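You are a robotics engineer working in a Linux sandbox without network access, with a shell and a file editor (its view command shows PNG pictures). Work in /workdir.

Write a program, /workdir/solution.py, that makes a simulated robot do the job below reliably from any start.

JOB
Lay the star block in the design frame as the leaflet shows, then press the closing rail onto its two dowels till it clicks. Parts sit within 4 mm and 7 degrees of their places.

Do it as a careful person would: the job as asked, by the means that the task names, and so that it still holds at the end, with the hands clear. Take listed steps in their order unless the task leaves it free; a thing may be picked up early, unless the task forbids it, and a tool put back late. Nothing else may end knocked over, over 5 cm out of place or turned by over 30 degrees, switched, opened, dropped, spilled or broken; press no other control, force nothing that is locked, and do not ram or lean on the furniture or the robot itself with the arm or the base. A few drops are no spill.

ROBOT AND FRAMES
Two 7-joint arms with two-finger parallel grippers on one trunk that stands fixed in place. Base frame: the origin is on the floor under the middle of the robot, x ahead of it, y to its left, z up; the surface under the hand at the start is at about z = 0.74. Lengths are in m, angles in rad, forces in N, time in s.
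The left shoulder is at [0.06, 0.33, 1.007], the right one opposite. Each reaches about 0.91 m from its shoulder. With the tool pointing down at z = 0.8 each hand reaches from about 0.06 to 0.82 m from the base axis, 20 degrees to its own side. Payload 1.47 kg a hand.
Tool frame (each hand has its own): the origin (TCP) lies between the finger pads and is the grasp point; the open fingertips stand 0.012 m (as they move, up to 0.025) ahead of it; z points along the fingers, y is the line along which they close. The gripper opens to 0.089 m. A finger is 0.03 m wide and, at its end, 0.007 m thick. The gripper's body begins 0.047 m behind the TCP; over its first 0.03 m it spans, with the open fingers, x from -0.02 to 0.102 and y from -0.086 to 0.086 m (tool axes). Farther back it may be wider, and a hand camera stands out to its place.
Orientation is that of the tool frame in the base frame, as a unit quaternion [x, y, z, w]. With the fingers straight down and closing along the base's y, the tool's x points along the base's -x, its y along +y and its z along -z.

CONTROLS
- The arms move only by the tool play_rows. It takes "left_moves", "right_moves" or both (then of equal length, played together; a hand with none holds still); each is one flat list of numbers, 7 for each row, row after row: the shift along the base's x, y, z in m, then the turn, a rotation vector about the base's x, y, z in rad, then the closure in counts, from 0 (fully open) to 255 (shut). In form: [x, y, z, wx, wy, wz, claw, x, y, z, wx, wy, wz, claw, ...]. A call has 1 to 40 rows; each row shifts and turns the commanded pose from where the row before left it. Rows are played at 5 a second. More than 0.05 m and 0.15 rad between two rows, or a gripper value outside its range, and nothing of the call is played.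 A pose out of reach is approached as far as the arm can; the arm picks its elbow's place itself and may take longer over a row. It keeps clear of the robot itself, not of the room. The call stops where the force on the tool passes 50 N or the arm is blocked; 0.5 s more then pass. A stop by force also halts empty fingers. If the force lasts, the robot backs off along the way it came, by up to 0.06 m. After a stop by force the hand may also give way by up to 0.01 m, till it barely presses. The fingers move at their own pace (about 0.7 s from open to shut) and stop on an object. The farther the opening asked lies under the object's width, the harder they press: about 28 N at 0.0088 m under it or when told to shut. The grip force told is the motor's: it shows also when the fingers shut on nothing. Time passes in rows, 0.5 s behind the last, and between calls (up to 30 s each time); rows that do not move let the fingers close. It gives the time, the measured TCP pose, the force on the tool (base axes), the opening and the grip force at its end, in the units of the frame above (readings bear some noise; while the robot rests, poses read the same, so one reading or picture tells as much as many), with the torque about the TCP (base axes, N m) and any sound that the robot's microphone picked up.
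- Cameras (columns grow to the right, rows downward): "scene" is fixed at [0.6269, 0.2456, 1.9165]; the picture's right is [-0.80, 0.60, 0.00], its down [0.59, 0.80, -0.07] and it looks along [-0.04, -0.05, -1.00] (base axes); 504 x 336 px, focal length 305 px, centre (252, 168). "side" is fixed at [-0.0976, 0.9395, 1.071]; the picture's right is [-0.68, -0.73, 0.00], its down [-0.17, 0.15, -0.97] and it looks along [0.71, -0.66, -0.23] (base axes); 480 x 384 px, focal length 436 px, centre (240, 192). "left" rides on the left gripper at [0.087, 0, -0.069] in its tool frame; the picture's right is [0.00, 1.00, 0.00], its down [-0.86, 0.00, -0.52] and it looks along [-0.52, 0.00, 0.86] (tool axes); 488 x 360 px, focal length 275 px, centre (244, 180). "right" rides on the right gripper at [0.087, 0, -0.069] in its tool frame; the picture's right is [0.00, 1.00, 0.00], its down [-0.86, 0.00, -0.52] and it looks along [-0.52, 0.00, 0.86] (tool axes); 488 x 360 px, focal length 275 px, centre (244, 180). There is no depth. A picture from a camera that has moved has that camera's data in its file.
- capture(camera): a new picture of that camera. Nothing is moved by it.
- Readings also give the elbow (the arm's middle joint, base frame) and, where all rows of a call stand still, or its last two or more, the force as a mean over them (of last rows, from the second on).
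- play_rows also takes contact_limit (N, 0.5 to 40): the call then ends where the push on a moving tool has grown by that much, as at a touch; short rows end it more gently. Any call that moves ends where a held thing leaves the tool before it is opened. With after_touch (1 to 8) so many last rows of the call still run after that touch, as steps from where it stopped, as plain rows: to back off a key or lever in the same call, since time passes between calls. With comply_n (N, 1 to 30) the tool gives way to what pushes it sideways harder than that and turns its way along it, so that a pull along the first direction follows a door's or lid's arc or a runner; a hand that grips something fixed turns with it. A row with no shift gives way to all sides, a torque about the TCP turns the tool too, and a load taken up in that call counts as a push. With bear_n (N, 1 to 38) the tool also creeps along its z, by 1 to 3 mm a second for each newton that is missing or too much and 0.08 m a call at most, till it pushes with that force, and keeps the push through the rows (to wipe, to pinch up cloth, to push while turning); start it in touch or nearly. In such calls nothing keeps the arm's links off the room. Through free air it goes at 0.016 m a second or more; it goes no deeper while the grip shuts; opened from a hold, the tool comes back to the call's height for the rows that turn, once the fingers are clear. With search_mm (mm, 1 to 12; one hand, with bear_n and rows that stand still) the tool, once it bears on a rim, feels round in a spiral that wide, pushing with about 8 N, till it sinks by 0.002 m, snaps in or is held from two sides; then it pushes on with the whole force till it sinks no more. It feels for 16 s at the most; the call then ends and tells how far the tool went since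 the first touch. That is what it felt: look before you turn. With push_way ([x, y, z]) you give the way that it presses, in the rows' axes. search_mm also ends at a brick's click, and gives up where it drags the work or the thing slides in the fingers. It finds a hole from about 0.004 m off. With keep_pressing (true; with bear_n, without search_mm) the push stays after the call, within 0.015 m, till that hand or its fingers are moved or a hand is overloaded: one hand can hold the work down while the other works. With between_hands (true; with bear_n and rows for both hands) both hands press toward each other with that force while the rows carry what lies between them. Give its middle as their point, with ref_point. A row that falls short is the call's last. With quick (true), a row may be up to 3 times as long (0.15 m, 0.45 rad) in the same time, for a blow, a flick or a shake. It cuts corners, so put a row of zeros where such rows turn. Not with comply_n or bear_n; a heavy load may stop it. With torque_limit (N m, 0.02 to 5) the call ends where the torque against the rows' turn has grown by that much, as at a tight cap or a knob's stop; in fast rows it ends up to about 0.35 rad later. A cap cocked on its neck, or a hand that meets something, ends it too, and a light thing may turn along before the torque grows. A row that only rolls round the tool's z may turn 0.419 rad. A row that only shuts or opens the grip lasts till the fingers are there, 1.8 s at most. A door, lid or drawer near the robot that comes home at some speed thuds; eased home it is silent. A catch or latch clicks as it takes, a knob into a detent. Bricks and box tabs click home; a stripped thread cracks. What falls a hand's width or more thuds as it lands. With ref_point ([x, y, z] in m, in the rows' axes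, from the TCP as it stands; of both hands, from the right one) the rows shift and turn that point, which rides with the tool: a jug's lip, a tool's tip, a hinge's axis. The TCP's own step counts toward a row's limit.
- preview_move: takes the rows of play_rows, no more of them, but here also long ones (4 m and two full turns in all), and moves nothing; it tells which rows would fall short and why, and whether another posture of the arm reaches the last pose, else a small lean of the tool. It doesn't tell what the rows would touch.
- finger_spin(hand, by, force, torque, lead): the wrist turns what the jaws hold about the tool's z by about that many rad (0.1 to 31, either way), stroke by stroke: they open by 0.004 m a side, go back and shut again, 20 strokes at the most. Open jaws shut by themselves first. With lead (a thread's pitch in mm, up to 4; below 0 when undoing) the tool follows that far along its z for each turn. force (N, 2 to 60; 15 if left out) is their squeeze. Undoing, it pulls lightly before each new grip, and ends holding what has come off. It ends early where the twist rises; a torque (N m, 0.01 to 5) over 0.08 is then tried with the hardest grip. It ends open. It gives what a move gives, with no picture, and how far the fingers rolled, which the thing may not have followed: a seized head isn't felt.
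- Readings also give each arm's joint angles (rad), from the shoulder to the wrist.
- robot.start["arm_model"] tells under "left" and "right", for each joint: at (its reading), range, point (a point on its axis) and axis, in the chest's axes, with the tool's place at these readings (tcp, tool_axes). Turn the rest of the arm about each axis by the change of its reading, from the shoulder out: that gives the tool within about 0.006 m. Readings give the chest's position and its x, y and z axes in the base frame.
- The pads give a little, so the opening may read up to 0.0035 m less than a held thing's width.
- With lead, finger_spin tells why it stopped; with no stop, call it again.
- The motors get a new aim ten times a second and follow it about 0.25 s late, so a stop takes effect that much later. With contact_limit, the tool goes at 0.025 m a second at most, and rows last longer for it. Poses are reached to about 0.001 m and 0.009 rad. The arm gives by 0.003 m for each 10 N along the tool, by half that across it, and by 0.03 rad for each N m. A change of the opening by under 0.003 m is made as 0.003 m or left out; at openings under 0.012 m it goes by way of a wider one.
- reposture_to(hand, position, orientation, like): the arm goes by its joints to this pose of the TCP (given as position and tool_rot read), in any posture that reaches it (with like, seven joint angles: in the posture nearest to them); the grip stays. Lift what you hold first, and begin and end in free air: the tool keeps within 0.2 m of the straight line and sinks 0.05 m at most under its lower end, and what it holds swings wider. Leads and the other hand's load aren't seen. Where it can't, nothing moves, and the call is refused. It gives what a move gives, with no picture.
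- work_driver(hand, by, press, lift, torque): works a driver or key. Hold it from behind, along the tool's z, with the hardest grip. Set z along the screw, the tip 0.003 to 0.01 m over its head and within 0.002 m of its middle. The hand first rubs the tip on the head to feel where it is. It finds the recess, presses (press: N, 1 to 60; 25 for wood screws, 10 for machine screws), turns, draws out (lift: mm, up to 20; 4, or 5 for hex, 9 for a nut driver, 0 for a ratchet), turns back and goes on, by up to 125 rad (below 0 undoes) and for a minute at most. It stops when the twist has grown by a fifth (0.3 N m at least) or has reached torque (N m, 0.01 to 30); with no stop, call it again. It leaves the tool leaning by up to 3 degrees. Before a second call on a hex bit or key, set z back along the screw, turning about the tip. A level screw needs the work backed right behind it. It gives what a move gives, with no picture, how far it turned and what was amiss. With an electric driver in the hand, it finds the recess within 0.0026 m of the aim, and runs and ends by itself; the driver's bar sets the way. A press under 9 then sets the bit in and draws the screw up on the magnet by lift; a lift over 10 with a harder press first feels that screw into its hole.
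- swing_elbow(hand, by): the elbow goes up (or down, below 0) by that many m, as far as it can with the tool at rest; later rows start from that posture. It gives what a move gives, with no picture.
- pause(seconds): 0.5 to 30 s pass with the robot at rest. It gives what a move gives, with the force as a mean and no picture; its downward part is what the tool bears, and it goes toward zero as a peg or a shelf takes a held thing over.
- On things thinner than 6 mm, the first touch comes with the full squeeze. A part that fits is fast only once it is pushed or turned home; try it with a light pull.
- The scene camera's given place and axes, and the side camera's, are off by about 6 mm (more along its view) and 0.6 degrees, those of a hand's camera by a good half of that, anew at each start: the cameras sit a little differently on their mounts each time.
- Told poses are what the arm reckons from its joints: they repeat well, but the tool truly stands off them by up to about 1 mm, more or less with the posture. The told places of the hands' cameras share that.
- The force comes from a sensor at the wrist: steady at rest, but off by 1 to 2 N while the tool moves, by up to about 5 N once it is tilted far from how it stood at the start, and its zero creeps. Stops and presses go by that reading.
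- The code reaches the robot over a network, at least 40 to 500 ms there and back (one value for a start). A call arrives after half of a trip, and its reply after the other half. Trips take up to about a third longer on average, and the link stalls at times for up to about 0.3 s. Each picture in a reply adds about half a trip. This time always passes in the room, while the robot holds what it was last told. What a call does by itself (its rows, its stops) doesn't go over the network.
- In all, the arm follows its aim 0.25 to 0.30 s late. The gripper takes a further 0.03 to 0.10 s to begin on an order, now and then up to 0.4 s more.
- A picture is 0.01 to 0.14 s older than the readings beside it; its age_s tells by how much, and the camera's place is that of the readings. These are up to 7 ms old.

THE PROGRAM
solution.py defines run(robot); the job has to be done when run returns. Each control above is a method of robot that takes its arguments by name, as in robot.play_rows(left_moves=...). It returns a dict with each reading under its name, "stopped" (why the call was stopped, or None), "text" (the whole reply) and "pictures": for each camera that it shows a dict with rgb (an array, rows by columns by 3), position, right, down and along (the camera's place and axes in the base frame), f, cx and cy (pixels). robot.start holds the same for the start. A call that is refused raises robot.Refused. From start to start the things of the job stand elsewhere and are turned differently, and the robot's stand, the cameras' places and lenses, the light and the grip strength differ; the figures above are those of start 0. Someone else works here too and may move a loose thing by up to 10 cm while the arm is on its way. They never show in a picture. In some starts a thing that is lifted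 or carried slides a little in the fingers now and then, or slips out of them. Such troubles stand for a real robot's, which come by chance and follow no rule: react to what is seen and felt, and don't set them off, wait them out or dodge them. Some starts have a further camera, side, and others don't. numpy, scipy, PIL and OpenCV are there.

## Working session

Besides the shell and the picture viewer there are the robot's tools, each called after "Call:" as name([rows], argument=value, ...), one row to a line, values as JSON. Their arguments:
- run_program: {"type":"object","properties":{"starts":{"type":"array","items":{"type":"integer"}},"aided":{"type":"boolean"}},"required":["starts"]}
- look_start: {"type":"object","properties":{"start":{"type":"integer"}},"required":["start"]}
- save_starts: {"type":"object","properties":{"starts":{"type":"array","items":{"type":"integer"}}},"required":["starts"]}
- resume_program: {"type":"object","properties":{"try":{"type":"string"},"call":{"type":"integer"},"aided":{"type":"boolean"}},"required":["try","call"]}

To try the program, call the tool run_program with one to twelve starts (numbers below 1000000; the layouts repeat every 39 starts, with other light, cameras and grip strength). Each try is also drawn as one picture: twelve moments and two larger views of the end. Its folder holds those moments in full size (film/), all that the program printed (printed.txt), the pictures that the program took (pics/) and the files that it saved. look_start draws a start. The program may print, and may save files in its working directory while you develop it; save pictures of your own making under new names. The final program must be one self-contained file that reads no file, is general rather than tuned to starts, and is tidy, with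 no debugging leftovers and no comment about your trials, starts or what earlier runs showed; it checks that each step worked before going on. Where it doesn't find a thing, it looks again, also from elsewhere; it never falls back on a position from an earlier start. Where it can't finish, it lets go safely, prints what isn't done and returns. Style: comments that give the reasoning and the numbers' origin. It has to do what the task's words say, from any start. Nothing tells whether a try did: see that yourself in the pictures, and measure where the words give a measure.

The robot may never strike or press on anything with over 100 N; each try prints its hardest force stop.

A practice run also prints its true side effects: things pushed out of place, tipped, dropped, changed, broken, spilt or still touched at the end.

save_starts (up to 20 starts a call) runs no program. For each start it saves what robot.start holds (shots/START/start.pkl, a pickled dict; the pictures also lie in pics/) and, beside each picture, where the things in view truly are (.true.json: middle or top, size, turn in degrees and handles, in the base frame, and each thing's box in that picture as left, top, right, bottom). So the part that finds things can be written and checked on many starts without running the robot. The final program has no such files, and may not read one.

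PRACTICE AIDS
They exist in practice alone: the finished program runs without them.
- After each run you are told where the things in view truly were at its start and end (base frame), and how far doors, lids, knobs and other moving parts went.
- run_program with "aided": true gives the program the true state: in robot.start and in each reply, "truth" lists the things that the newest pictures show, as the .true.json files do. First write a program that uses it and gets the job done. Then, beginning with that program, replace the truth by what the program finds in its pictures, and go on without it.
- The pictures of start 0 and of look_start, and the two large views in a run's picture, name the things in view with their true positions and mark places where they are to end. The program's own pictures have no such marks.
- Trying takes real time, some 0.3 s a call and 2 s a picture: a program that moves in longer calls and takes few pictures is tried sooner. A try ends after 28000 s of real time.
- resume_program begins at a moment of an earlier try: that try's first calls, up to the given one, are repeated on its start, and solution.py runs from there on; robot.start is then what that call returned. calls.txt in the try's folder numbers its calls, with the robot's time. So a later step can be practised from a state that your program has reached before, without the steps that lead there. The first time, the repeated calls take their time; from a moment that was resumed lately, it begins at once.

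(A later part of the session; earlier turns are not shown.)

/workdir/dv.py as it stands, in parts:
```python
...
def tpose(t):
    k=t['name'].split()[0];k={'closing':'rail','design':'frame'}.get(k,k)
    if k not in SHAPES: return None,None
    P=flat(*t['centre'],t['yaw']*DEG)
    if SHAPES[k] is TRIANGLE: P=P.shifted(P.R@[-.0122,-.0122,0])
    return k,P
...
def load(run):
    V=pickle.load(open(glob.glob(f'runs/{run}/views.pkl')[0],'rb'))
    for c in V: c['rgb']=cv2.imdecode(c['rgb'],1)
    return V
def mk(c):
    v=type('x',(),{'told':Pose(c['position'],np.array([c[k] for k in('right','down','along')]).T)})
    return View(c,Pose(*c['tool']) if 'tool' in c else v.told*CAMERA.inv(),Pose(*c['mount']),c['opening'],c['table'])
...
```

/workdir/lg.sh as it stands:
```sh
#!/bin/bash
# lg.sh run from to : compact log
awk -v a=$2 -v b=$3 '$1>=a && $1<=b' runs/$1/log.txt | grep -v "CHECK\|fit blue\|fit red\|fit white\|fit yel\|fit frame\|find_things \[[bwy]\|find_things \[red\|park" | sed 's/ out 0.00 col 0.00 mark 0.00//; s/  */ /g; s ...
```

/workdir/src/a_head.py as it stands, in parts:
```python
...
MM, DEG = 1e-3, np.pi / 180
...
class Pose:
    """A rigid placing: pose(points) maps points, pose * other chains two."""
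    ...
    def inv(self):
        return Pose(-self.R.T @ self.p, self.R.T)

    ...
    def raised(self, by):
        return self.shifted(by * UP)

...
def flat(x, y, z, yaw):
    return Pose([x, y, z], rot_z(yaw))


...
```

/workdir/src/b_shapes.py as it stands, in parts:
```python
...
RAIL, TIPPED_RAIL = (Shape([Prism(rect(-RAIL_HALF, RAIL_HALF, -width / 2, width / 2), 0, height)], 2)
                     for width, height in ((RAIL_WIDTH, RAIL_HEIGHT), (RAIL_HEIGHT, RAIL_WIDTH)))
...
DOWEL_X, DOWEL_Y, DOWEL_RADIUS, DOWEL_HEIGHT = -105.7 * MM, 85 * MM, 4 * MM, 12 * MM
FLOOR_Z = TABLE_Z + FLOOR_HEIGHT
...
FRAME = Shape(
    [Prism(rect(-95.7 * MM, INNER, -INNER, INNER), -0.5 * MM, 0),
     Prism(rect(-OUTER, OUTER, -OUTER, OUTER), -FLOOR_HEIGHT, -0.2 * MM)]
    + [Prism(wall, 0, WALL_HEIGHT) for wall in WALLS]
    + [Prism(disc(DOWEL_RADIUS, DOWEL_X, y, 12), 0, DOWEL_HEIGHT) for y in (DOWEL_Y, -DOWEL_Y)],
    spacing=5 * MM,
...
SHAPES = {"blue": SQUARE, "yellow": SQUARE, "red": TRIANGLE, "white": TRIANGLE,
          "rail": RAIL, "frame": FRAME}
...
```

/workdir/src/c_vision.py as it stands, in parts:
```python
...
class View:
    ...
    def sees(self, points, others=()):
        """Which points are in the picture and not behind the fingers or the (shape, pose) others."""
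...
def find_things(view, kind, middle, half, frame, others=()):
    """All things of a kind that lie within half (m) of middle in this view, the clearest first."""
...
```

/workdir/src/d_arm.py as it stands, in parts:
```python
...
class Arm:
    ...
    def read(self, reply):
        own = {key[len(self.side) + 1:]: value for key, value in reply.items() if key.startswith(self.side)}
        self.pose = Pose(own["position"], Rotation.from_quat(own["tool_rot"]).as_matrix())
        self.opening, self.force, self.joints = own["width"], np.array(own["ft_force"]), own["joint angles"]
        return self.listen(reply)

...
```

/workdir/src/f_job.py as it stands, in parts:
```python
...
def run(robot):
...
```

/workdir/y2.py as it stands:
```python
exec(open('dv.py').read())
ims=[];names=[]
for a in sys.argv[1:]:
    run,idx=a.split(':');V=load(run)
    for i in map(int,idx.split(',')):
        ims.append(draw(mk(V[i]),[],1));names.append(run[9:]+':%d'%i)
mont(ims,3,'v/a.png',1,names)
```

Call:
run_program(starts=[41,62,49,60,45,52,64,68], aided=true)

```text
start 41: the program ran to its end; ended at 1646 s after 802 calls; force stops 0; side effects: none; picture: runs/031_start41/film.png
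truly, at the start (base frame, m): design frame middle [0.607, 0.019, 0.755], turned -90.0 degrees; yellow square patch middle [0.563, 0.306, 0.759], turned -89.0 degrees; blue square patch middle [0.429, 0.365, 0.758], turned -126.0 degrees; red triangle patch middle [0.489, -0.173, 0.759], turned -90.0 degrees; white triangle patch middle [0.416, -0.321, 0.757], turned -102.0 degrees; blue square patch middle [0.587, 0.424, 0.759], turned -40.0 degrees; red triangle patch middle [0.569, -0.262, 0.759], turned 1.0 degrees; white triangle patch middle [0.378, -0.421, 0.752], turned 172.0 degrees; blue square patch middle [0.408, 0.462, 0.751], turned 171.0 degrees; red triangle patch middle [0.566, -0.342, 0.759], turned -94.0 degrees; white triangle patch middle [0.574, -0.176, 0.759], turned 176.0 degrees; blue square patch middle [0.61, 0.215, 0.759], turned 116.0 degrees; red triangle patch middle [0.786, -0.288, 0.752], turned 111.0 degrees; white triangle patch middle [0.684, -0.173, 0.759], turned 128.0 degrees; closing rail middle [0.724, 0.306, 0.748], turned -90.0 degrees; star block triangle parts board middle [0.57, -0.26, 0.744], turned -92.0 degrees
truly, at the end (base frame, m): design frame middle [0.607, 0.019, 0.755], turned -90.0 degrees; yellow square patch middle [0.608, 0.019, 0.77], turned -90.0 degrees; blue square patch middle [0.546, -0.046, 0.771], turned -180.0 degrees; red triangle patch middle [0.608, -0.045, 0.771], turned -90.0 degrees; white triangle patch middle [0.606, 0.084, 0.771], turned -90.0 degrees; blue square patch middle [0.672, -0.045, 0.77], turned -90.0 degrees; red triangle patch middle [0.61, 0.08, 0.771], turned 90.0 degrees; white triangle patch middle [0.544, 0.016, 0.771], turned 0.0 degrees; blue square patch middle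 [0.545, 0.082, 0.77], turned 90.0 degrees; red triangle patch middle [0.67, 0.018, 0.771], turned 0.0 degrees; white triangle patch middle [0.611, -0.047, 0.771], turned 90.0 degrees; blue square patch middle [0.672, 0.082, 0.77], turned 90.0 degrees; red triangle patch middle [0.545, 0.019, 0.771], turned -180.0 degrees; white triangle patch middle [0.672, 0.02, 0.771], turned 180.0 degrees; closing rail middle [0.501, 0.018, 0.767], turned -90.0 degrees; doll quilt middle [0.591, -0.532, 0.759], its own corners [[0.567, -0.574, 0.741], [0.502, -0.521, 0.741], [0.723, -0.532, 0.741], [0.675, -0.647, 0.741]], 26% lying open
Looking again: injected drop.
Looking again: injected drop.
Looking again: the right hand fell short of its aim.
Looking again: the white part does not go into its place.
Looking again: injected drop.
Looking again: injected drop.
Looking again: no white part is to be seen within reach.
Looking again: the white part is not where it was.
Looking again: the white part is not where it was.
Looking again: the white part is not where it was.
Looking again: the white part is not where it was.
Looking again: the blue part does not lie in its place.
Done: the star block is laid and the rail has clicked home.
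t 1646.0 views 257

start 62: the program ran to its end; ended at 1101 s after 606 calls; force stops 0; side effects: none; picture: runs/031_start62/film.png
truly, at the start (base frame, m): design frame middle [0.605, 0.018, 0.755], turned -98.0 degrees; yellow square patch middle [0.586, 0.305, 0.759], turned -87.0 degrees; blue square patch middle [0.342, 0.284, 0.751], turned 0.0 degrees; red triangle patch middle [0.35, 0.027, 0.752], turned -68.0 degrees; white triangle patch middle [0.449, -0.213, 0.761], turned -36.0 degrees; blue square patch middle [0.359, 0.435, 0.751], turned 177.0 degrees; red triangle patch middle [0.572, -0.279, 0.759], turned 0.0 degrees; white triangle patch middle [0.488, -0.358, 0.759], turned 89.0 degrees; blue square patch middle [0.589, 0.425, 0.759], turned 86.0 degrees; red triangle patch middle [0.636, -0.415, 0.759], turned 6.0 degrees; white triangle patch middle [0.579, -0.193, 0.759], turned 175.0 degrees; blue square patch middle [0.433, 0.214, 0.757], turned -126.0 degrees; red triangle patch middle [0.813, -0.301, 0.752], turned -60.0 degrees; white triangle patch middle [0.659, -0.197, 0.759], turned -90.0 degrees; closing rail middle [0.768, 0.358, 0.748], turned 117.0 degrees; star block triangle parts board middle [0.573, -0.277, 0.744], turned -93.0 degrees
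truly, at the end (base frame, m): design frame middle [0.605, 0.018, 0.755], turned -98.0 degrees; yellow square patch middle [0.605, 0.018, 0.77], turned -98.0 degrees; blue square patch middle [0.551, 0.089, 0.77], turned -8.0 degrees; red triangle patch middle [0.598, -0.044, 0.771], turned -98.0 degrees; white triangle patch middle [0.613, 0.083, 0.771], turned -98.0 degrees; blue square patch middle [0.537, -0.037, 0.77], turned -8.0 degrees; red triangle patch middle [0.615, 0.081, 0.771], turned 82.0 degrees; white triangle patch middle [0.599, -0.047, 0.771], turned 82.0 degrees; blue square patch middle [0.676, 0.073, 0.77], turned 82.0 degrees; red triangle patch middle [0.668, 0.008, 0.771], turned -8.0 degrees; white triangle patch middle [0.67, 0.01, 0.771], turned 172.0 degrees; blue square patch middle [0.66, -0.054, 0.77], turned 172.0 degrees; red triangle patch middle [0.545, 0.027, 0.771], turned 172.0 degrees; white triangle patch middle [0.543, 0.025, 0.771], turned -8.0 degrees; closing rail middle [0.5, 0.032, 0.767], turned 82.0 degrees; doll quilt middle [0.591, -0.532, 0.759], its own corners [[0.567, -0.574, 0.741], [0.502, -0.521, 0.741], [0.723, -0.532, 0.741], [0.675, -0.647, 0.741]], 26% lying open
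Looking again: the red part has moved.
Looking again: injected drop.
Looking again: the right hand fell short of its aim.
Looking again: injected drop.
Looking again: the part is not where it should be in the fingers.
Looking again: injected drop.
Looking again: the right hand fell short of its aim.
Looking again: the fingers met something on their way to the red part.
Looking again: no yellow part is to be seen within reach.
Looking again: injected drop.
Done: the star block is laid and the rail has clicked home.
t 1101.2 views 191

start 49: the program ran to its end; ended at 2187 s after 1011 calls; force stops 0; side effects: none; picture: runs/031_start49/film.png
truly, at the start (base frame, m): design frame middle [0.535, 0.073, 0.755], turned -88.0 degrees; yellow square patch middle [0.586, 0.355, 0.759], turned -87.0 degrees; blue square patch middle [0.516, 0.504, 0.757], turned 68.0 degrees; red triangle patch middle [0.494, -0.152, 0.759], turned -83.0 degrees; white triangle patch middle [0.332, -0.123, 0.752], turned 16.0 degrees; blue square patch middle [0.27, 0.239, 0.751], turned 36.0 degrees; red triangle patch middle [0.585, -0.23, 0.759], turned 8.0 degrees; white triangle patch middle [0.512, -0.32, 0.759], turned 97.0 degrees; blue square patch middle [0.633, 0.545, 0.751], turned 15.0 degrees; red triangle patch middle [0.592, -0.31, 0.759], turned -87.0 degrees; white triangle patch middle [0.579, -0.144, 0.759], turned -177.0 degrees; blue square patch middle [0.586, 0.272, 0.759], turned -92.0 degrees; red triangle patch middle [0.702, -0.271, 0.759], turned 116.0 degrees; white triangle patch middle [0.659, -0.137, 0.759], turned -82.0 degrees; closing rail middle [0.676, 0.355, 0.756], turned -90.0 degrees; star block triangle parts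 board middle [0.586, -0.228, 0.744], turned -85.0 degrees
truly, at the end (base frame, m): design frame middle [0.536, 0.072, 0.755], turned -88.0 degrees; yellow square patch middle [0.536, 0.072, 0.77], turned -87.0 degrees; blue square patch middle [0.598, 0.139, 0.77], turned 2.0 degrees; red triangle patch middle [0.475, 0.071, 0.771], turned -178.0 degrees; white triangle patch middle [0.541, 0.007, 0.771], turned 92.0 degrees; blue square patch middle [0.476, 0.006, 0.77], turned 92.0 degrees; red triangle patch middle [0.538, 0.009, 0.771], turned -88.0 degrees; white triangle patch middle [0.471, 0.07, 0.771], turned 1.0 degrees; blue square patch middle [0.471, 0.134, 0.771], turned 3.0 degrees; red triangle patch middle [0.601, 0.072, 0.771], turned 3.0 degrees; white triangle patch middle [0.601, 0.078, 0.771], turned -178.0 degrees; blue square patch middle [0.602, 0.011, 0.77], turned -87.0 degrees; red triangle patch middle [0.536, 0.136, 0.771], turned 91.0 degrees; white triangle patch middle [0.532, 0.138, 0.771], turned -88.0 degrees; closing rail middle [0.43, 0.068, 0.767], turned 92.0 degrees; doll quilt middle [0.591, -0.482, 0.759], its own corners [[0.567, -0.524, 0.741], [0.502, -0.471, 0.741], [0.723, -0.482, 0.741], [0.675, -0.597, 0.741]], 26% lying open
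Looking again: the blue part has moved.
Looking again: injected drop.
Looking again: no blue part is to be seen within reach.
Looking again: injected drop.
Looking again: injected drop.
Looking again: injected drop.
Looking again: the white part is not where it was.
Looking again: the white part is not where it was.
Looking again: the white part is not where it was.
Looking again: the white part is not where it was.
Looking again: the white part is not where it was.
Looking again: the white part is not where it was.
Looking again: the white part is not where it was.
Looking again: the white part is not where it was.
Looking again: the white part is not where it was.
Looking again: the left hand fell short of its aim.
Looking again: the right hand fell short of its aim.
Looking again: the right hand fell short of its aim.
Looking again: the left hand fell short of its aim.
Looking again: the right hand fell short of its aim.
Looking again: the right hand fell short of its aim.
Looking again: the right hand fell short of its aim.
Looking again: the right hand fell short of its aim.
Done: the star block is laid and the rail has clicked home.
t 2187.2 views 324

start 60: the program ran to its end; ended at 1428 s after 746 calls; force stops 0; side effects: none; picture: runs/031_start60/film.png
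truly, at the start (base frame, m): design frame middle [0.571, 0.077, 0.755], turned -87.0 degrees; yellow square patch middle [0.575, 0.385, 0.759], turned -76.0 degrees; blue square patch middle [0.443, 0.413, 0.759], turned -170.0 degrees; red triangle patch middle [0.409, -0.124, 0.757], turned -122.0 degrees; white triangle patch middle [0.483, -0.228, 0.759], turned -92.0 degrees; blue square patch middle [0.466, 0.315, 0.759], turned 6.0 degrees; red triangle patch middle [0.566, -0.23, 0.759], turned 4.0 degrees; white triangle patch middle [0.471, -0.355, 0.759], turned -66.0 degrees; blue square patch middle [0.581, 0.497, 0.759], turned -128.0 degrees; red triangle patch middle [0.6, -0.357, 0.76], turned 72.0 degrees; white triangle patch middle [0.567, -0.144, 0.759], turned 179.0 degrees; blue square patch middle [0.575, 0.288, 0.759], turned -20.0 degrees; red triangle patch middle [0.725, -0.275, 0.752], turned -62.0 degrees; white triangle patch middle [0.689, -0.163, 0.762], turned 131.0 degrees; closing rail middle [0.697, 0.415, 0.756], turned 91.0 degrees; star block triangle parts board middle [0.567, -0.229, 0.744], turned -89.0 degrees
truly, at the end (base frame, m): design frame middle [0.571, 0.077, 0.755], turned -87.0 degrees; yellow square patch middle [0.573, 0.077, 0.77], turned -86.0 degrees; blue square patch middle [0.504, 0.137, 0.77], turned -176.0 degrees; red triangle patch middle [0.57, 0.139, 0.771], turned 93.0 degrees; white triangle patch middle [0.507, 0.07, 0.771], turned 4.0 degrees; blue square patch middle [0.631, 0.145, 0.77], turned 3.0 degrees; red triangle patch middle [0.511, 0.074, 0.771], turned -176.0 degrees; white triangle patch middle [0.566, 0.142, 0.771], turned -86.0 degrees; blue square patch middle [0.639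, 0.016, 0.77], turned -177.0 degrees; red triangle patch middle [0.575, 0.013, 0.771], turned -87.0 degrees; white triangle patch middle [0.637, 0.082, 0.771], turned -177.0 degrees; blue square patch middle [0.513, 0.009, 0.771], turned -176.0 degrees; red triangle patch middle [0.634, 0.079, 0.771], turned 3.0 degrees; white triangle patch middle [0.578, 0.011, 0.771], turned 94.0 degrees; closing rail middle [0.465, 0.071, 0.767], turned -87.0 degrees; doll quilt middle [0.591, -0.482, 0.759], its own corners [[0.567, -0.524, 0.741], [0.502, -0.471, 0.741], [0.723, -0.482, 0.741], [0.675, -0.597, 0.741]], 26% lying open
Looking again: stopped in row 7 (right hand): the held thing left the tool; the commanded pose is now the measured one.
Looking again: stopped in row 6 (left hand): the held thing left the tool; the commanded pose is now the measured one.
Looking again: injected drop.
Looking again: the red part is not where it was.
Looking again: stopped in row 2 (left hand): the held thing left the tool; the commanded pose is now the measured one.
Looking again: the red part is not where it was.
Looking again: the red part does not go into its place.
Looking again: the red part does not go into its place.
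Looking again: stopped in row 8 (right hand): the held thing left the tool; the commanded pose is now the measured one.
Looking again: injected drop.
Done: the star block is laid and the rail has clicked home.
t 1428.2 views 241

start 45: the program ran to its end; ended at 1629 s after 753 calls; force stops 0; side effects: none; picture: runs/031_start45/film.png
truly, at the start (base frame, m): design frame middle [0.581, 0.032, 0.755], turned -95.0 degrees; yellow square patch middle [0.572, 0.327, 0.759], turned -85.0 degrees; blue square patch middle [0.456, 0.261, 0.759], turned 158.0 degrees; red triangle patch middle [0.485, -0.172, 0.759], turned -83.0 degrees; white triangle patch middle [0.492, -0.255, 0.759], turned -88.0 degrees; blue square patch middle [0.574, 0.432, 0.759], turned 23.0 degrees; red triangle patch middle [0.574, -0.251, 0.759], turned 8.0 degrees; white triangle patch middle [0.451, -0.376, 0.759], turned -87.0 degrees; blue square patch middle [0.788, 0.354, 0.751], turned -172.0 degrees; red triangle patch middle [0.534, -0.403, 0.756], turned -175.0 degrees; white triangle patch middle [0.57, -0.165, 0.759], turned -177.0 degrees; blue square patch middle [0.567, 0.233, 0.759], turned -163.0 degrees; red triangle patch middle [0.678, -0.278, 0.759], turned 106.0 degrees; white triangle patch middle [0.65, -0.159, 0.759], turned -82.0 degrees; closing rail middle [0.666, 0.366, 0.756], turned 85.0 degrees; star block triangle parts board middle [0.576, -0.25, 0.744], turned -85.0 degrees
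truly, at the end (base frame, m): design frame middle [0.581, 0.032, 0.755], turned -95.0 degrees; yellow square patch middle [0.582, 0.031, 0.77], turned -95.0 degrees; blue square patch middle [0.525, 0.102, 0.771], turned 175.0 degrees; red triangle patch middle [0.575, -0.032, 0.771], turned -96.0 degrees; white triangle patch middle [0.578, -0.034, 0.771], turned 85.0 degrees; blue square patch middle [0.651, 0.089, 0.77], turned -6.0 degrees; red triangle patch middle [0.644, 0.024, 0.771], turned -6.0 degrees; white triangle patch middle [0.517, 0.037, 0.771], turned -5.0 degrees; blue square patch middle [0.513, -0.026, 0.77], turned 175.0 degrees; red triangle patch middle [0.52, 0.039, 0.771], turned 174.0 degrees; white triangle patch middle [0.646, 0.027, 0.771], turned 174.0 degrees; blue square patch middle [0.639, -0.039, 0.77], turned 175.0 degrees; red triangle patch middle [0.59, 0.092, 0.771], turned 84.0 degrees; white triangle patch middle [0.587, 0.096, 0.771], turned -95.0 degrees; closing rail middle [0.476, 0.042, 0.767], turned -95.0 degrees; doll quilt middle [0.591, -0.532, 0.759], its own corners [[0.567, -0.574, 0.741], [0.502, -0.521, 0.741], [0.723, -0.532, 0.741], [0.675, -0.647, 0.741]], 26% lying open
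Looking again: the red part has moved.
Looking again: injected drop.
Looking again: the left hand fell short of its aim.
Looking again: injected drop.
Looking again: the right hand fell short of its aim.
Looking again: injected drop.
Looking again: no yellow part is to be seen within reach.
Looking again: injected drop.
Looking again: the other hand missed the rail.
Done: the star block is laid and the rail has clicked home.
t 1628.4 views 233

start 52: the program ran to its end; ended at 2440 s after 1115 calls; force stops 1, the hardest at 58 N; side effects: none; picture: runs/031_start52/film.png
truly, at the start (base frame, m): design frame middle [0.577, 0.112, 0.755], turned -84.0 degrees; yellow square patch middle [0.59, 0.441, 0.759], turned -91.0 degrees; blue square patch middle [0.509, 0.61, 0.756], turned -141.0 degrees; red triangle patch middle [0.53, -0.08, 0.759], turned -92.0 degrees; white triangle patch middle [0.278, -0.125, 0.752], turned -179.0 degrees; blue square patch middle [0.444, 0.393, 0.757], turned -10.0 degrees; red triangle patch middle [0.607, -0.171, 0.759], turned -1.0 degrees; white triangle patch middle [0.484, -0.302, 0.759], turned -111.0 degrees; blue square patch middle [0.453, 0.516, 0.758], turned -78.0 degrees; red triangle patch middle [0.695, -0.272, 0.759], turned 54.0 degrees; white triangle patch middle [0.616, -0.085, 0.759], turned 174.0 degrees; blue square patch middle [0.584, 0.358, 0.759], turned -96.0 degrees; red triangle patch middle [0.704, -0.169, 0.759], turned 94.0 degrees; white triangle patch middle [0.696, -0.091, 0.759], turned -91.0 degrees; closing rail middle [0.727, 0.468, 0.756], turned -132.0 degrees; star block triangle parts board middle [0.609, -0.169, 0.744], turned -94.0 degrees
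truly, at the end (base frame, m): design frame middle [0.578, 0.112, 0.755], turned -84.0 degrees; yellow square patch middle [0.578, 0.112, 0.771], turned -84.0 degrees; blue square patch middle [0.635, 0.183, 0.77], turned -174.0 degrees; red triangle patch middle [0.64, 0.12, 0.771], turned 6.0 degrees; white triangle patch middle [0.587, 0.047, 0.771], turned 96.0 degrees; blue square patch middle [0.508, 0.169, 0.771], turned 6.0 degrees; red triangle patch middle [0.584, 0.048, 0.771], turned -84.0 degrees; white triangle patch middle [0.515, 0.104, 0.771], turned 6.0 degrees; blue square patch middle [0.522, 0.043, 0.771], turned -84.0 degrees; red triangle patch middle [0.516, 0.106, 0.771], turned -174.0 degrees; white triangle patch middle [0.643, 0.121, 0.771], turned -174.0 degrees; blue square patch middle [0.649, 0.056, 0.77], turned -84.0 degrees; red triangle patch middle [0.574, 0.173, 0.771], turned 96.0 degrees; white triangle patch middle [0.571, 0.177, 0.771], turned -83.0 degrees; closing rail middle [0.472, 0.101, 0.767], turned -84.0 degrees; doll quilt middle [0.591, -0.432, 0.759], its own corners [[0.567, -0.474, 0.741], [0.502, -0.421, 0.741], [0.723, -0.432, 0.741], [0.675, -0.547, 0.741]], 26% lying open
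Looking again: injected drop.
Looking again: the left hand fell short of its aim.
Looking again: injected drop.
Looking again: the right hand fell short of its aim.
Looking again: the white part is not where it was.
Looking again: the white part is not where it was.
Looking again: injected drop.
Looking again: injected drop.
Looking again: no white part is to be seen within reach.
Looking again: no white part is to be seen within reach.
Looking again: no white part is to be seen within reach.
Looking again: no white part is to be seen within reach.
Looking again: no white part is to be seen within reach.
Looking again: the white part is not where it was.
Looking again: no white part is to be seen within reach.
Looking again: the white part is not where it was.
Looking again: the white part is not where it was.
Looking again: the left hand fell short of its aim.
Looking again: the right hand fell short of its aim.
Looking again: the right hand fell short of its aim.
Looking again: stopped in row 2 (left hand): the force on the tool passed its limit at 58 N (the readings are from after the stop); the commanded pose is now the measured one.
Done: the star block is laid and the rail has clicked home.
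t 2439.9 views 356

start 64: the program ran to its end; ended at 1278 s after 602 calls; force stops 0; side effects: none; picture: runs/031_start64/film.png
truly, at the start (base frame, m): design frame middle [0.648, 0.165, 0.755], turned -92.0 degrees; yellow square patch middle [0.697, 0.466, 0.759], turned -90.0 degrees; blue square patch middle [0.484, 0.348, 0.751], turned 85.0 degrees; red triangle patch middle [0.584, -0.026, 0.759], turned -94.0 degrees; white triangle patch middle [0.576, -0.109, 0.759], turned -99.0 degrees; blue square patch middle [0.397, 0.404, 0.751], turned 94.0 degrees; red triangle patch middle [0.658, -0.12, 0.759], turned -3.0 degrees; white triangle patch middle [0.503, -0.234, 0.752], turned -50.0 degrees; blue square patch middle [0.426, 0.535, 0.751], turned -27.0 degrees; red triangle patch middle [0.689, -0.258, 0.759], turned -160.0 degrees; white triangle patch middle [0.67, -0.035, 0.759], turned 172.0 degrees; blue square patch middle [0.701, 0.591, 0.759], turned 135.0 degrees; red triangle patch middle [0.796, -0.206, 0.757], turned 95.0 degrees; white triangle patch middle [0.75, -0.043, 0.759], turned -93.0 degrees; closing rail middle [0.802, 0.434, 0.756], turned 104.0 degrees; star block triangle parts board middle [0.66, -0.119, 0.744], turned -96.0 degrees
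truly, at the end (base frame, m): design frame middle [0.648, 0.165, 0.755], turned -93.0 degrees; yellow square patch middle [0.651, 0.164, 0.77], turned -93.0 degrees; blue square patch middle [0.715, 0.227, 0.77], turned 88.0 degrees; red triangle patch middle [0.712, 0.161, 0.771], turned -3.0 degrees; white triangle patch middle [0.647, 0.1, 0.771], turned 87.0 degrees; blue square patch middle [0.584, 0.104, 0.771], turned 177.0 degrees; red triangle patch middle [0.653, 0.228, 0.771], turned 88.0 degrees; white triangle patch middle [0.651, 0.231, 0.771], turned -92.0 degrees; blue square patch middle [0.709, 0.098, 0.771], turned -93.0 degrees; red triangle patch middle [0.646, 0.102, 0.771], turned -93.0 degrees; white triangle patch middle [0.713, 0.163, 0.771], turned 177.0 degrees; blue square patch middle [0.589, 0.232, 0.77], turned 87.0 degrees; red triangle patch middle [0.588, 0.169, 0.771], turned 177.0 degrees; white triangle patch middle [0.585, 0.166, 0.771], turned -3.0 degrees; closing rail middle [0.543, 0.17, 0.767], turned -93.0 degrees
Looking again: the red part has moved.
Looking again: injected drop.
Looking again: injected drop.
Looking again: injected drop.
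Looking again: no yellow part is to be seen within reach.
Looking again: injected drop.
Looking again: no blue part is to be seen within reach.
Done: the star block is laid and the rail has clicked home.
t 1277.8 views 198

start 68: the program ran to its end; ended at 1944 s after 776 calls; force stops 0; side effects: none; picture: runs/031_start68/film.png
truly, at the start (base frame, m): design frame middle [0.589, 0.116, 0.755], turned -90.0 degrees; yellow square patch middle [0.583, 0.44, 0.759], turned -88.0 degrees; blue square patch middle [0.465, 0.5, 0.759], turned 78.0 degrees; red triangle patch middle [0.346, 0.137, 0.752], turned 29.0 degrees; white triangle patch middle [0.427, -0.198, 0.76], turned -64.0 degrees; blue square patch middle [0.445, 0.365, 0.758], turned -114.0 degrees; red triangle patch middle [0.558, -0.174, 0.759], turned -1.0 degrees; white triangle patch middle [0.438, -0.295, 0.76], turned 81.0 degrees; blue square patch middle [0.654, 0.59, 0.756], turned 89.0 degrees; red triangle patch middle [0.641, -0.291, 0.759], turned 5.0 degrees; white triangle patch middle [0.566, -0.089, 0.759], turned 174.0 degrees; blue square patch middle [0.582, 0.357, 0.759], turned -93.0 degrees; red triangle patch middle [0.766, -0.208, 0.752], turned 101.0 degrees; white triangle patch middle [0.646, -0.094, 0.759], turned -91.0 degrees; closing rail middle [0.743, 0.429, 0.754], turned 155.0 degrees; star block triangle parts board middle [0.559, -0.173, 0.744], turned -94.0 degrees
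truly, at the end (base frame, m): design frame middle [0.586, 0.113, 0.755], turned -89.0 degrees; yellow square patch middle [0.588, 0.114, 0.77], turned -89.0 degrees; blue square patch middle [0.652, 0.051, 0.77], turned 1.0 degrees; red triangle patch middle [0.588, 0.051, 0.771], turned -89.0 degrees; white triangle patch middle [0.584, 0.179, 0.771], turned -89.0 degrees; blue square patch middle [0.525, 0.048, 0.77], turned -89.0 degrees; red triangle patch middle [0.65, 0.113, 0.771], turned 1.0 degrees; white triangle patch middle [0.591, 0.048, 0.771], turned 91.0 degrees; blue square patch middle [0.523, 0.176, 0.771], turned 91.0 degrees; red triangle patch middle [0.526, 0.114, 0.771], turned -179.0 degrees; white triangle patch middle [0.651, 0.116, 0.771], turned -177.0 degrees; blue square patch middle [0.649, 0.179, 0.77], turned -89.0 degrees; red triangle patch middle [0.588, 0.178, 0.771], turned 92.0 degrees; white triangle patch middle [0.524, 0.111, 0.771], turned 1.0 degrees; closing rail middle [0.48, 0.111, 0.767], turned -89.0 degrees; doll quilt middle [0.591, -0.432, 0.759], its own corners [[0.567, -0.474, 0.741], [0.502, -0.421, 0.741], [0.723, -0.432, 0.741], [0.675, -0.547, 0.741]], 26% lying open
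Looking again: injected drop.
Looking again: the left hand fell short of its aim.
Looking again: the blue part has moved.
Looking again: injected drop.
Looking again: the right hand fell short of its aim.
Looking again: injected drop.
Looking again: injected drop.
Looking again: no rail part is to be seen within reach.
Looking again: no rail part is to be seen within reach.
Looking again: no rail part is to be seen within reach.
Looking again: no rail part is to be seen within reach.
Looking again: no rail part is to be seen within reach.
Looking again: no rail part is to be seen within reach.
Looking again: no rail part is to be seen within reach.
Looking again: no rail part is to be seen within reach.
Looking again: no rail part is to be seen within reach.
Looking again: no rail part is to be seen within reach.
Looking again: no rail part is to be seen within reach.
Looking again: no rail part is to be seen within reach.
Done: the star block is laid and the rail has clicked home.
t 1944.0 views 260
```

```bash
cd /workdir && grep -n "STOP.*force on" runs/031_start52/log.txt | cut -c1-200; T=$(grep "STOP.*force on" runs/031_start52/log.txt | awk '{print $1}'); python3 - <<E
import subprocess
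t=$T
print(subprocess.run(['./lg.sh','031_start52',str(t-150),str(t+15),'150'],capture_output=True,text=True).stdout[-7000:])
E
```

```text
2123:2140.6   STOP stopped in row 2 (left hand): the force on the tool passed its limit at 58 N (the readings are from after the  [561.  184.9 816.7]
1992.0 feel free [-0.3 -0. 0.2] F [0.2 0.7 0.4] w 29.7
1993.2 grip w 13.9 [0.1 0.8 0.5]
1994.5 move left [509.1 168.5 828.9] y-54.0 t4.9 w 13.9
[289]1994.5 fit_held blue [509.9 168.6 792.1] y6.3 t0.5 sup 0.84 out 0.86 col 0.97 mark 0.95
1997.3 move left [ 308.7 -100.3 830.3] y-53.8 t4.8 w 13.9
2001.0 feel free [-0.9 0.2 -0.5] F [0.5 0.9 0.3] w 13.9
2004.0 feel TOUCH [ 0.1 -0. 6.4] F [0.4 0.5 0.7] w 13.9
2006.7 move left [304.8 -94.2 867.4] y-53.9 t4.7 w 20.8
[290]2006.7 LAY 5 white loose rbwwrb
2012.3 move left [ 330. 560. 1050.] y40.4 t0.0 w 20.8
2017.0 move right [547.6 168.2 886. ] y51.6 t14.6 w 28.7
[291]2021.7 move right [516. 87.4 887.6] y144.4 t6.2 w 28.7
[292]2021.7 PICK white right cost 1.1 pitch 15 twist 102>5 roll 0 [504.4 91.7 762.2] y9.9 t0.2 to [556.1 187. 759.1] y-83.5 t0.0
2024.2 move right [512.3 86. 828.7] y144.9 t14.9 w 28.7
[293]2024.2 fit_loose white [504.8 91.3 760.9] y10.0 t0.2 sup 0.90 out 1.00 col 0.99 mark 1.00
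2027.6 feel free [ 1.1 -1.1 -0.5] F [-0.2 0.8 0.4] w 28.7
2028.9 grip w 13.9 [-0.2 0.9 0.5]
2030.1 move right [507.6 89. 830.1] y145.1 t15.4 w 13.9
[294]2030.1 fit_held white [504.1 91.7 793.4] y10.4 t0.3 sup 0.76 out 0.89 col 0.86 mark 0.51
2033.9 move right [549.1 181.2 829.2] y51.4 t15.4 w 13.9
[295]2033.9 fit_held white [552. 183.8 793.5] y-83.9 t0.2 sup 0.73 out 0.65 col 0.81 mark 0.96
2035.5 press F [-3. -2.8 12.9] [549.5 182.2 819. ]
2036.8 press F [-2.3 -3.1 20.4] [549.3 182.1 815.7]
2038.0 press F [-5.4 -7.2 26.8] [549. 181.2 813.2]
2038.0 SETBACK the right hand fell short of its aim
2038.0 FREE
2041.8 move right [549. 181.2 829.9] y51.4 t15.5 w 13.9
2045.4 move right [507.4 88.2 829.9] y145.3 t15.3 w 13.9
2047.6 feel free [-0.2 0.2 -0.1] F [-0.4 0.9 0.3] w 13.9
2050.0 feel TOUCH [ 0.2 -0.2 10.5] F [-0.4 0.9 0.6] w 13.9
2052.9 move right [527.2 74.4 889.1] y145.0 t15.4 w 20.8
[296]2059.8 move right [ 330. -560. 1050.] y-40.4 t0.0 w 20.8
2063.2 INSPECT
2066.7 move left [546.5 125.4 923.4] y-22.8 t20.0 w 88.8
[297]2066.7 find_frame frame [579.2 113. 759.4] y6.6 t0.4 sup 0.76
2066.7 find_things [rail [411.3 55.2 740. ] y96.0 t0.6 sup 0.96 out 1.00 col 1.00 mark 1.00]
2066.7 LAY 5 white loose rbbwwr
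2073.2 move left [ 330. 560. 1050.] y40.4 t0.0 w 88.8
2077.5 move right [504.8 48.5 882.7] y84.5 t24.7 w 29.7
[298]2077.5 find_things [rail [410.7 54.5 743. ] y96.1 t0.6 sup 0.95 out 1.00 col 1.00 mark 1.00]
2077.5 PICK white right cost 2.1 pitch 15 twist 41>-55 roll 0 [505.3 89.8 762.4] y9.3 t0.4 to [555.7 187.3 759.1] y-83.4 t0.0
2080.2 move right [504.8 80. 829. ] y84.2 t15.0 w 29.7
[299]2080.2 fit_loose white [505.1 89.5 760.2] y9.3 t0.7 sup 0.86 out 1.00 col 0.98 mark 1.00
2083.6 feel free [-0.7 0.3 0.2] F [0. 0.5 0.2] w 29.7
2085.1 grip w 13.9 [-0.1 0.7 0.2]
2086.3 move right [504.3 87.6 830.7] y84.4 t15.0 w 13.9
[300]2086.3 fit_held white [505.8 89.5 793.1] y9.2 t0.7 sup 0.74 out 1.00 col 0.68 mark 0.98
2090.1 move right [549.5 185.8 830.2] y-8.3 t14.9 w 13.9
[301]2090.1 fit_held white [553.7 185. 792.8] y-83.2 t0.2 sup 0.74 out 0.71 col 0.73 mark 0.77
2091.7 press F [-2.3 -2.6 11.5] [549.6 186. 819.1]
2092.9 press F [-3.9 -5.6 19.9] [550.3 185.9 816.4]
2094.2 press F [-6.1 -6.4 24.5] [547.7 186.4 813.1]
2094.2 SETBACK the right hand fell short of its aim
2094.2 FREE
2097.9 move right [547.7 186.4 830.7] y-8.3 t15.2 w 13.5
2101.6 move right [504.8 86.2 830.7] y84.3 t14.4 w 13.5
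2103.8 feel free [ 0.3 0.2 -0.3] F [-0.1 0.6 0.1] w 13.5
2107.3 feel TOUCH [ 0.4 -0.1 4.2] F [0.1 0.7 0. ] w 13.5
2109.9 move right [504. 63.9 883.3] y84.4 t14.3 w 20.8
[302]2109.9 find_things [rail [410.6 54.8 743. ] y96.4 t0.0 sup 0.94 out 1.00 col 1.00 mark 1.00]
2115.0 move right [ 330. -560. 1050.] y-40.4 t0.0 w 20.8
2115.0 INSPECT
2118.5 move left [546.2 125.7 923.4] y-22.8 t20.0 w 88.8
[303]2118.5 find_frame frame [579.2 113. 759.4] y6.6 t0.3 sup 0.76
2118.5 find_things [rail [411.1 55.2 739.8] y96.1 t0.4 sup 0.96 out 1.00 col 1.00 mark 1.00]
2118.5 LAY 5 white loose rbbwwr
2124.5 move left [493.5 128.1 883.4] y-67.6 t25.0 w 28.7
[304]2124.5 find_things [rail [411.9 56.8 742.4] y96.1 t1.1 sup 0.93 out 1.00 col 1.00 mark 1.00]
2124.5 PICK white left cost 1.9 pitch 15 twist -40>-143 roll 0 [507.2 89.1 761.9] y7.3 t0.5 to [555.7 187.3 759.1] y-83.4 t0.0
2127.1 move left [503.4 98.8 828.4] y-67.7 t15.4 w 28.7
[305]2127.1 fit_loose white [507.3 88.5 760.6] y7.3 t0.5 sup 0.88 out 1.00 col 0.99 mark 1.00
2130.6 feel free [ 0.1 0.2 -0.1] F [0.9 1.3 0.2] w 28.7
2131.8 grip w 13.9 [0.9 1.4 0.4]
2133.1 move left [506.6 90.7 830.5] y-67.4 t14.9 w 13.9
[306]2133.1 fit_held white [507.5 88. 793.1] y7.4 t0.4 sup 0.82 out 0.89 col 0.66 mark 0.99
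2136.7 move left [554.4 186.1 831. ] y-158.4 t14.9 w 13.9
[307]2136.7 fit_held white [549.6 184.8 796.4] y-83.7 t0.5 sup 0.58 out 0.92 col 0.88 mark 1.00
2138.3 press F [-7.3 0.8 21.8] [559.2 185.7 816.4]
2139.6 press F [-13.4 2.5 41.2] [560.1 184.9 816.2]
2140.6 STOP stopped in row 2 (left hand): the force on the tool passed its limit at 58 N (the readings are from after the [561. 184.9 816.7]
2140.6 SETBACK stopped in row 2 (left hand): the force on the tool passed its limit at 58 N (the readings are from after the stop); the commanded pose
2140.6 FREE
2141.8 move left [561. 184.9 827.6] y-158.3 t13.9 w 13.5
2144.8 move left [ 414.4 -148.2 827.6] y-158.2 t14.7 w 13.5
2148.4 feel free [ 0.1 0.1 -0.5] F [-0.4 -0.1 0.5] w 13.5
2151.3 feel TOUCH [ 0.3 -0.1 7.4] F [-0.2 -0.3 1.1] w 13.5
2154.2 move left [ 436. -140.2 863.1] y-158.4 t14.7 w 20.8
[308]2154.2 INSPECT
```

```bash
cd /workdir && grep -A32 "look 297" runs/031_start52/log.txt | grep -v "fit blue\|fit red\|fit yel\|fit frame\|True" | cut -c1-330; grep -n "FAULT\|SETBACK" runs/031_start52/log.txt | cut -c1-90 | sed -n 8,24p | tr '\n' ';'; awk '/FAULT drop/{n++} n==4' runs/031_start52/log.txt | grep " look " | head -3;  awk '/FAULT drop/{n++} n==4' runs/031_start41/log.txt | grep " look " | head -2; awk '/FAULT drop/{n++} n==4' runs/031_start49/log.txt | grep " look " | head -2; awk '/FAULT drop/{n++} n==4' runs/031_start68/log.txt | grep " look " | head -2
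```

```text
2066.7   look 297 left
2066.7      find_frame frame [579.2 113.  759.4] y6.6 t0.4 sup 0.76 out 0.00 col 0.00 mark 0.00 share 0.39 n 318
2066.7      fit white [654.4 135.2 759.7] y-173.7 t0.6 sup 0.92 out 0.96 col 0.99 mark 1.00 share 1.00 n 85
2066.7      fit white [602.   37.1 759.5] y96.5 t0.2 sup 0.90 out 0.97 col 1.00 mark 1.00 share 1.00 n 66
2066.7      find_things [white [508.1  89.5 762.4] y9.6 t0.4 sup 0.95 out 1.00 col 1.00 mark 1.00 share 1.00 n 86, white [561.6 188.3 761.2] y-83.0 t1.4 sup 0.91 out 0.96 col 0.99 mark 1.00 share 1.00 n 86]
2066.7      find_things [rail [411.3  55.2 740. ] y96.0 t0.6 sup 0.96 out 1.00 col 1.00 mark 1.00 share 0.71 n 74]
2066.7 LAY 5 white loose rbbwwr
2066.7   park left  [-0.1  0.   0.5  2.3 -0.   0.5  0. ]
2073.2   move left [ 330.  560. 1050.] y40.4 t0.0 err [-0.2  0.7 -0.2] 0.4 w 88.8
2077.5   move right [504.8  48.5 882.7] y84.5 t24.7 err [-0.5 -0.4 -1.4] 0.2 w 29.7
2077.5   look 298 right
2077.5      find_things [white [559.7 188.7 760.6] y-83.7 t1.8 sup 0.97 out 0.96 col 0.99 mark 1.00 share 0.65 n 51, white [505.3  89.8 762.4] y9.3 t0.4 sup 0.91 out 1.00 col 1.00 mark 1.00 share 1.00 n 81]
2077.5      find_things [rail [410.7  54.5 743. ] y96.1 t0.6 sup 0.95 out 1.00 col 1.00 mark 1.00 share 0.74 n 69]
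2077.5 PICK white right cost 2.1 pitch 15 twist 41>-55 roll 0 [505.3  89.8 762.4] y9.3 t0.4 to [555.7 187.3 759.1] y-83.4 t0.0
2080.2   move right [504.8  80.  829. ] y84.2 t15.0 err [ 0.1 -0.6  0.6] 0.2 w 29.7
2080.2   look 299 right
807: 747.4 SETBACK the white part is not where it was;1002: 946.8 FAULT drop over the frame;1004: 949.5 SETBACK injected drop;1163:1057.9 FAULT drop over the frame;1165:1060.6 SETBACK injected drop;1239:1083.4 SETBACK no white part is to be seen within reach;1306:1181.0 SETBACK no white part is to be seen within reach;1366:1271.5 SETBACK no white part is to be seen within reach;1429:1346.8 SETBACK no white part is to be seen within reach;1490:1430.1 SETBACK no white part is to be seen within reach;1557:1543.2 SETBACK the white part is not where it was;1589:1565.4 SETBACK no white part is to be seen within reach;1746:1770.3 SETBACK the white part is not where it was;1811:1830.5 SETBACK the white part is not where it was;1897:1912.5 SETBACK the left hand fell short of its aim;2007:2038.0 SETBACK the right hand fell short of its aim;2066:2094.2 SETBACK the right hand fell short of its aim;1063.3   look 180 left
1068.3   look 181 left
1072.5   look 182 left
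 866.6   look 155 left
 870.8   look 156 left
 648.3   look 123 left
 656.9   look 124 left
 955.8   look 152 left
 959.9   look 153 left
```

```bash
cd /workdir && python3 y2.py 031_start52:180,181 031_start41:155,156 031_start49:123,124 031_start68:152,153 031_start64:0; for r in 41 49 52 68; do python3 - <<E
exec(open('dv.py').read())
V=load('031_start$r');i={41:156,49:124,52:181,68:153}[$r]
print($r,[(t['centre'],t['yaw'],t.get('size')) for t in V[i]['truth'] if 'rail' in t['name']])
E
done
```

```text
41 [([0.583, 0.06, 0.777], -90.0, [0.232, 0.02, 0.016])]
49 [([0.512, 0.027, 0.775], 89.0, [0.232, 0.02, 0.016])]
52 [([0.531, 0.133, 0.789], 86.0, [0.232, 0.02, 0.016])]
68 [([0.475, 0.071, 0.769], 125.0, [0.232, 0.02, 0.016])]
```

View /workdir/v/a.png

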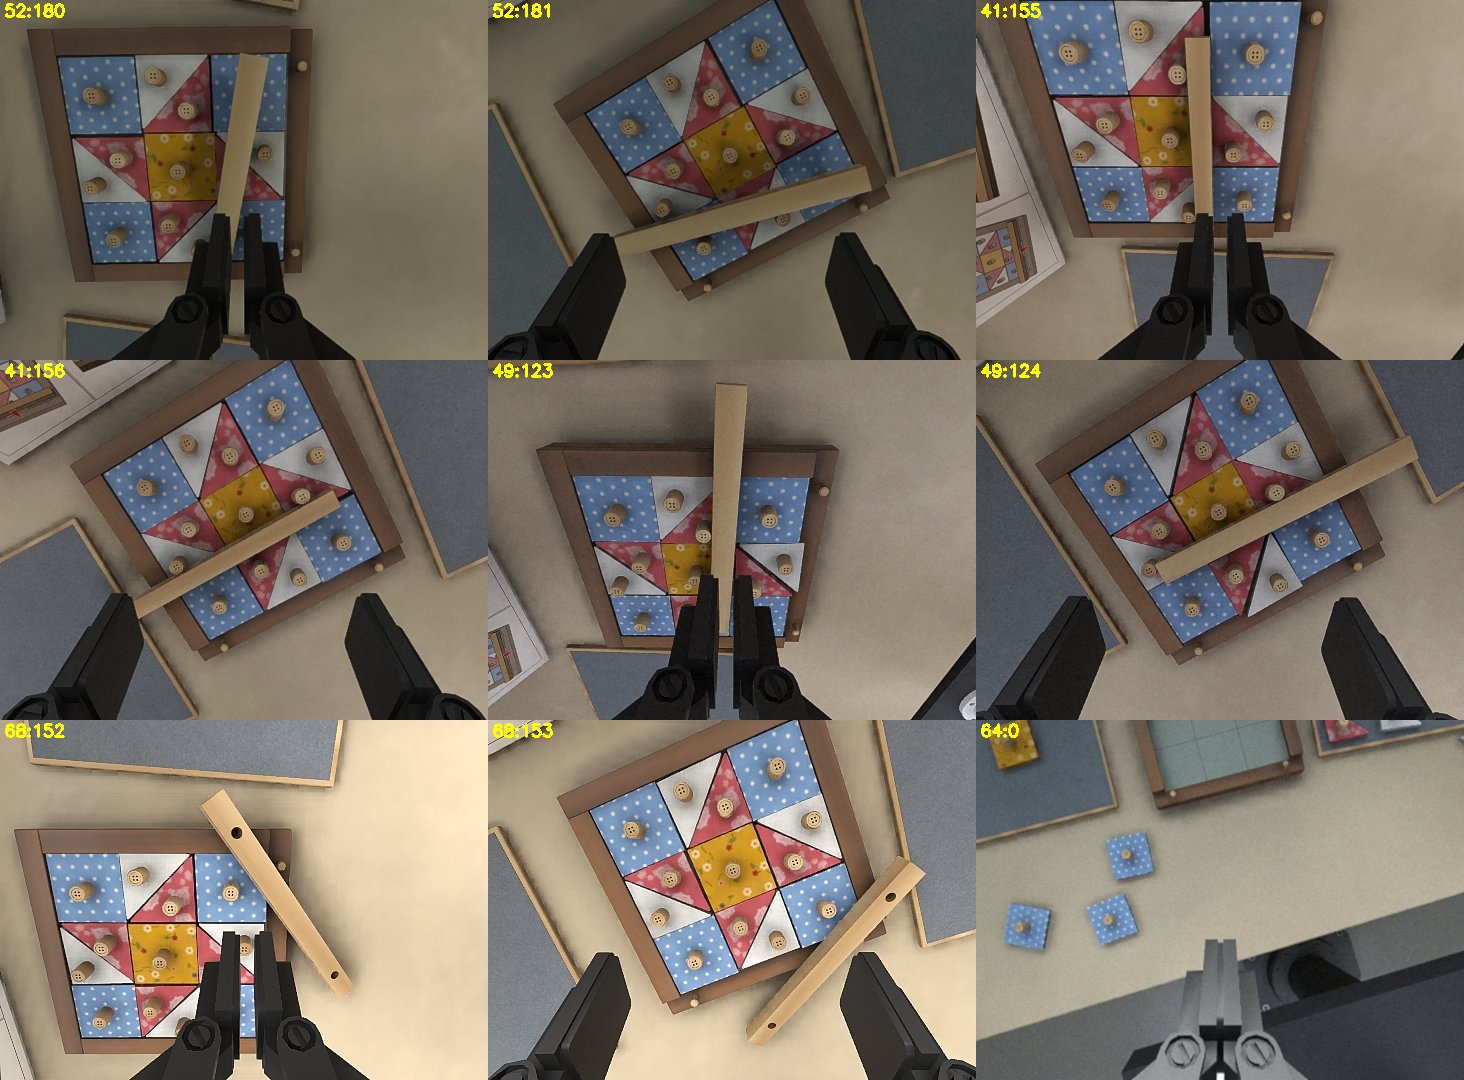

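```bash
cd /workdir && cat > y21.py <<'E'
exec(open('dv.py').read())
S=[]
for f in sorted(glob.glob('runs/031*')):
    run=f[5:];V=load(run);last=None;cnt=0
    for i,c in enumerate(V):
        if c['load'] or not c['truth']: continue
        T=[(*tpose(t),t) for t in c['truth']]
        Fr=[P for k,P,t in T if k=='frame']
        if not Fr: continue
        F=flat(*Fr[0].p[:2],FLOOR_Z,Fr[0].yaw+np.pi/2)
        st=[(k,P,t) for k,P,t in T if k=='rail' and P.p[2]>.758 and np.abs(F.inv()(P.p)[:2]).max()<.2 and np.linalg.norm(F.inv()(P.p)[:2]-[DOWEL_X,0])>.005]
        if not st: continue
        key=tuple(np.round(st[0][2]['centre'],2))
        k,P,t=st[0];v=mk(c)
        if v.sees(P.raised(-.008)(RAIL.face)).mean()<.7 or c['mount'][0][0]==0: continue
        cnt=cnt+1 if key==last else 0;last=key
        if cnt>11: continue
        laid=[(k,flat(*P.p[:2],FLOOR_Z,P.yaw)) for k,P,t in T if k in('red','white','blue','yellow') and P.p[2]<=.7735 and np.abs(F.inv()(P.p)[:2]).max()<.1]
        S.append(dict(run=run,i=i,c=c,F=(F.p,F.R),laid=[(k,P.p,P.R) for k,P in laid],kind='rail',P=(P.p,P.R),key=key))
pickle.dump(S,open('/tmp/rails.pkl','wb'));print(len(S))
E
python3 y21.py; cat > y22.py <<'E'
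exec(open('dv.py').read())
from collections import defaultdict
S=pickle.load(open('/tmp/rails.pkl','rb'));R=defaultdict(list);tot=0;t0=time.time()
for s in S:
    v=mk(s['c']);F=Pose(*s['F']);laid=[(k,Pose(p,R_)) for k,p,R_ in s['laid']];P=Pose(*s['P'])
    others=[(FRAME,F.raised(-MM))]+[(SHAPES[k],p.raised(-MM)) for k,p in laid]
    fs=find_things(v,'rail',F.p,.2,F,others)
    ok=[f for f in fs if np.linalg.norm((f.pose.p-P.p)[:2])<.015]
    tot+=bool(ok)
    R[s['run'][9:],s['key'][2]].append(('%d/%d'%((ok[0].pose.p[2]+.008-P.p[2])*1e3,ok[0].pose.tilt/DEG) if ok else '-')+'!'*(len(fs)-len(ok))+('s' if v.camera.p[2]>1.1 else ''))
for k,r in R.items(): print(*k,*r)
print(tot,len(S),(time.time()-t0)/len(S))
E
python3 y22.py
```

```text
53
41 0.78 2/0 0/1 -2/1 2/0 1/1
45 0.78 3/0 0/1 -1/1 4/1 1/0
49 0.78 1/1 1/0 -1/1 -2/0 1/1 2/0
52 0.79 -9/1 - -9/2 -15/1 -!s -16/0s -9/0 - - -1/6 - -s
60 0.78 4/0 -3/1 -4/0 2/0 1/0
62 0.78 - 0/2 -!
64 0.78 0/1 1/1 -7/0 1/2 1/0
68 0.77 0/6 - - -s -s 0/9s - 1/3 - -s - -s
36 53 0.5337925901952779
```

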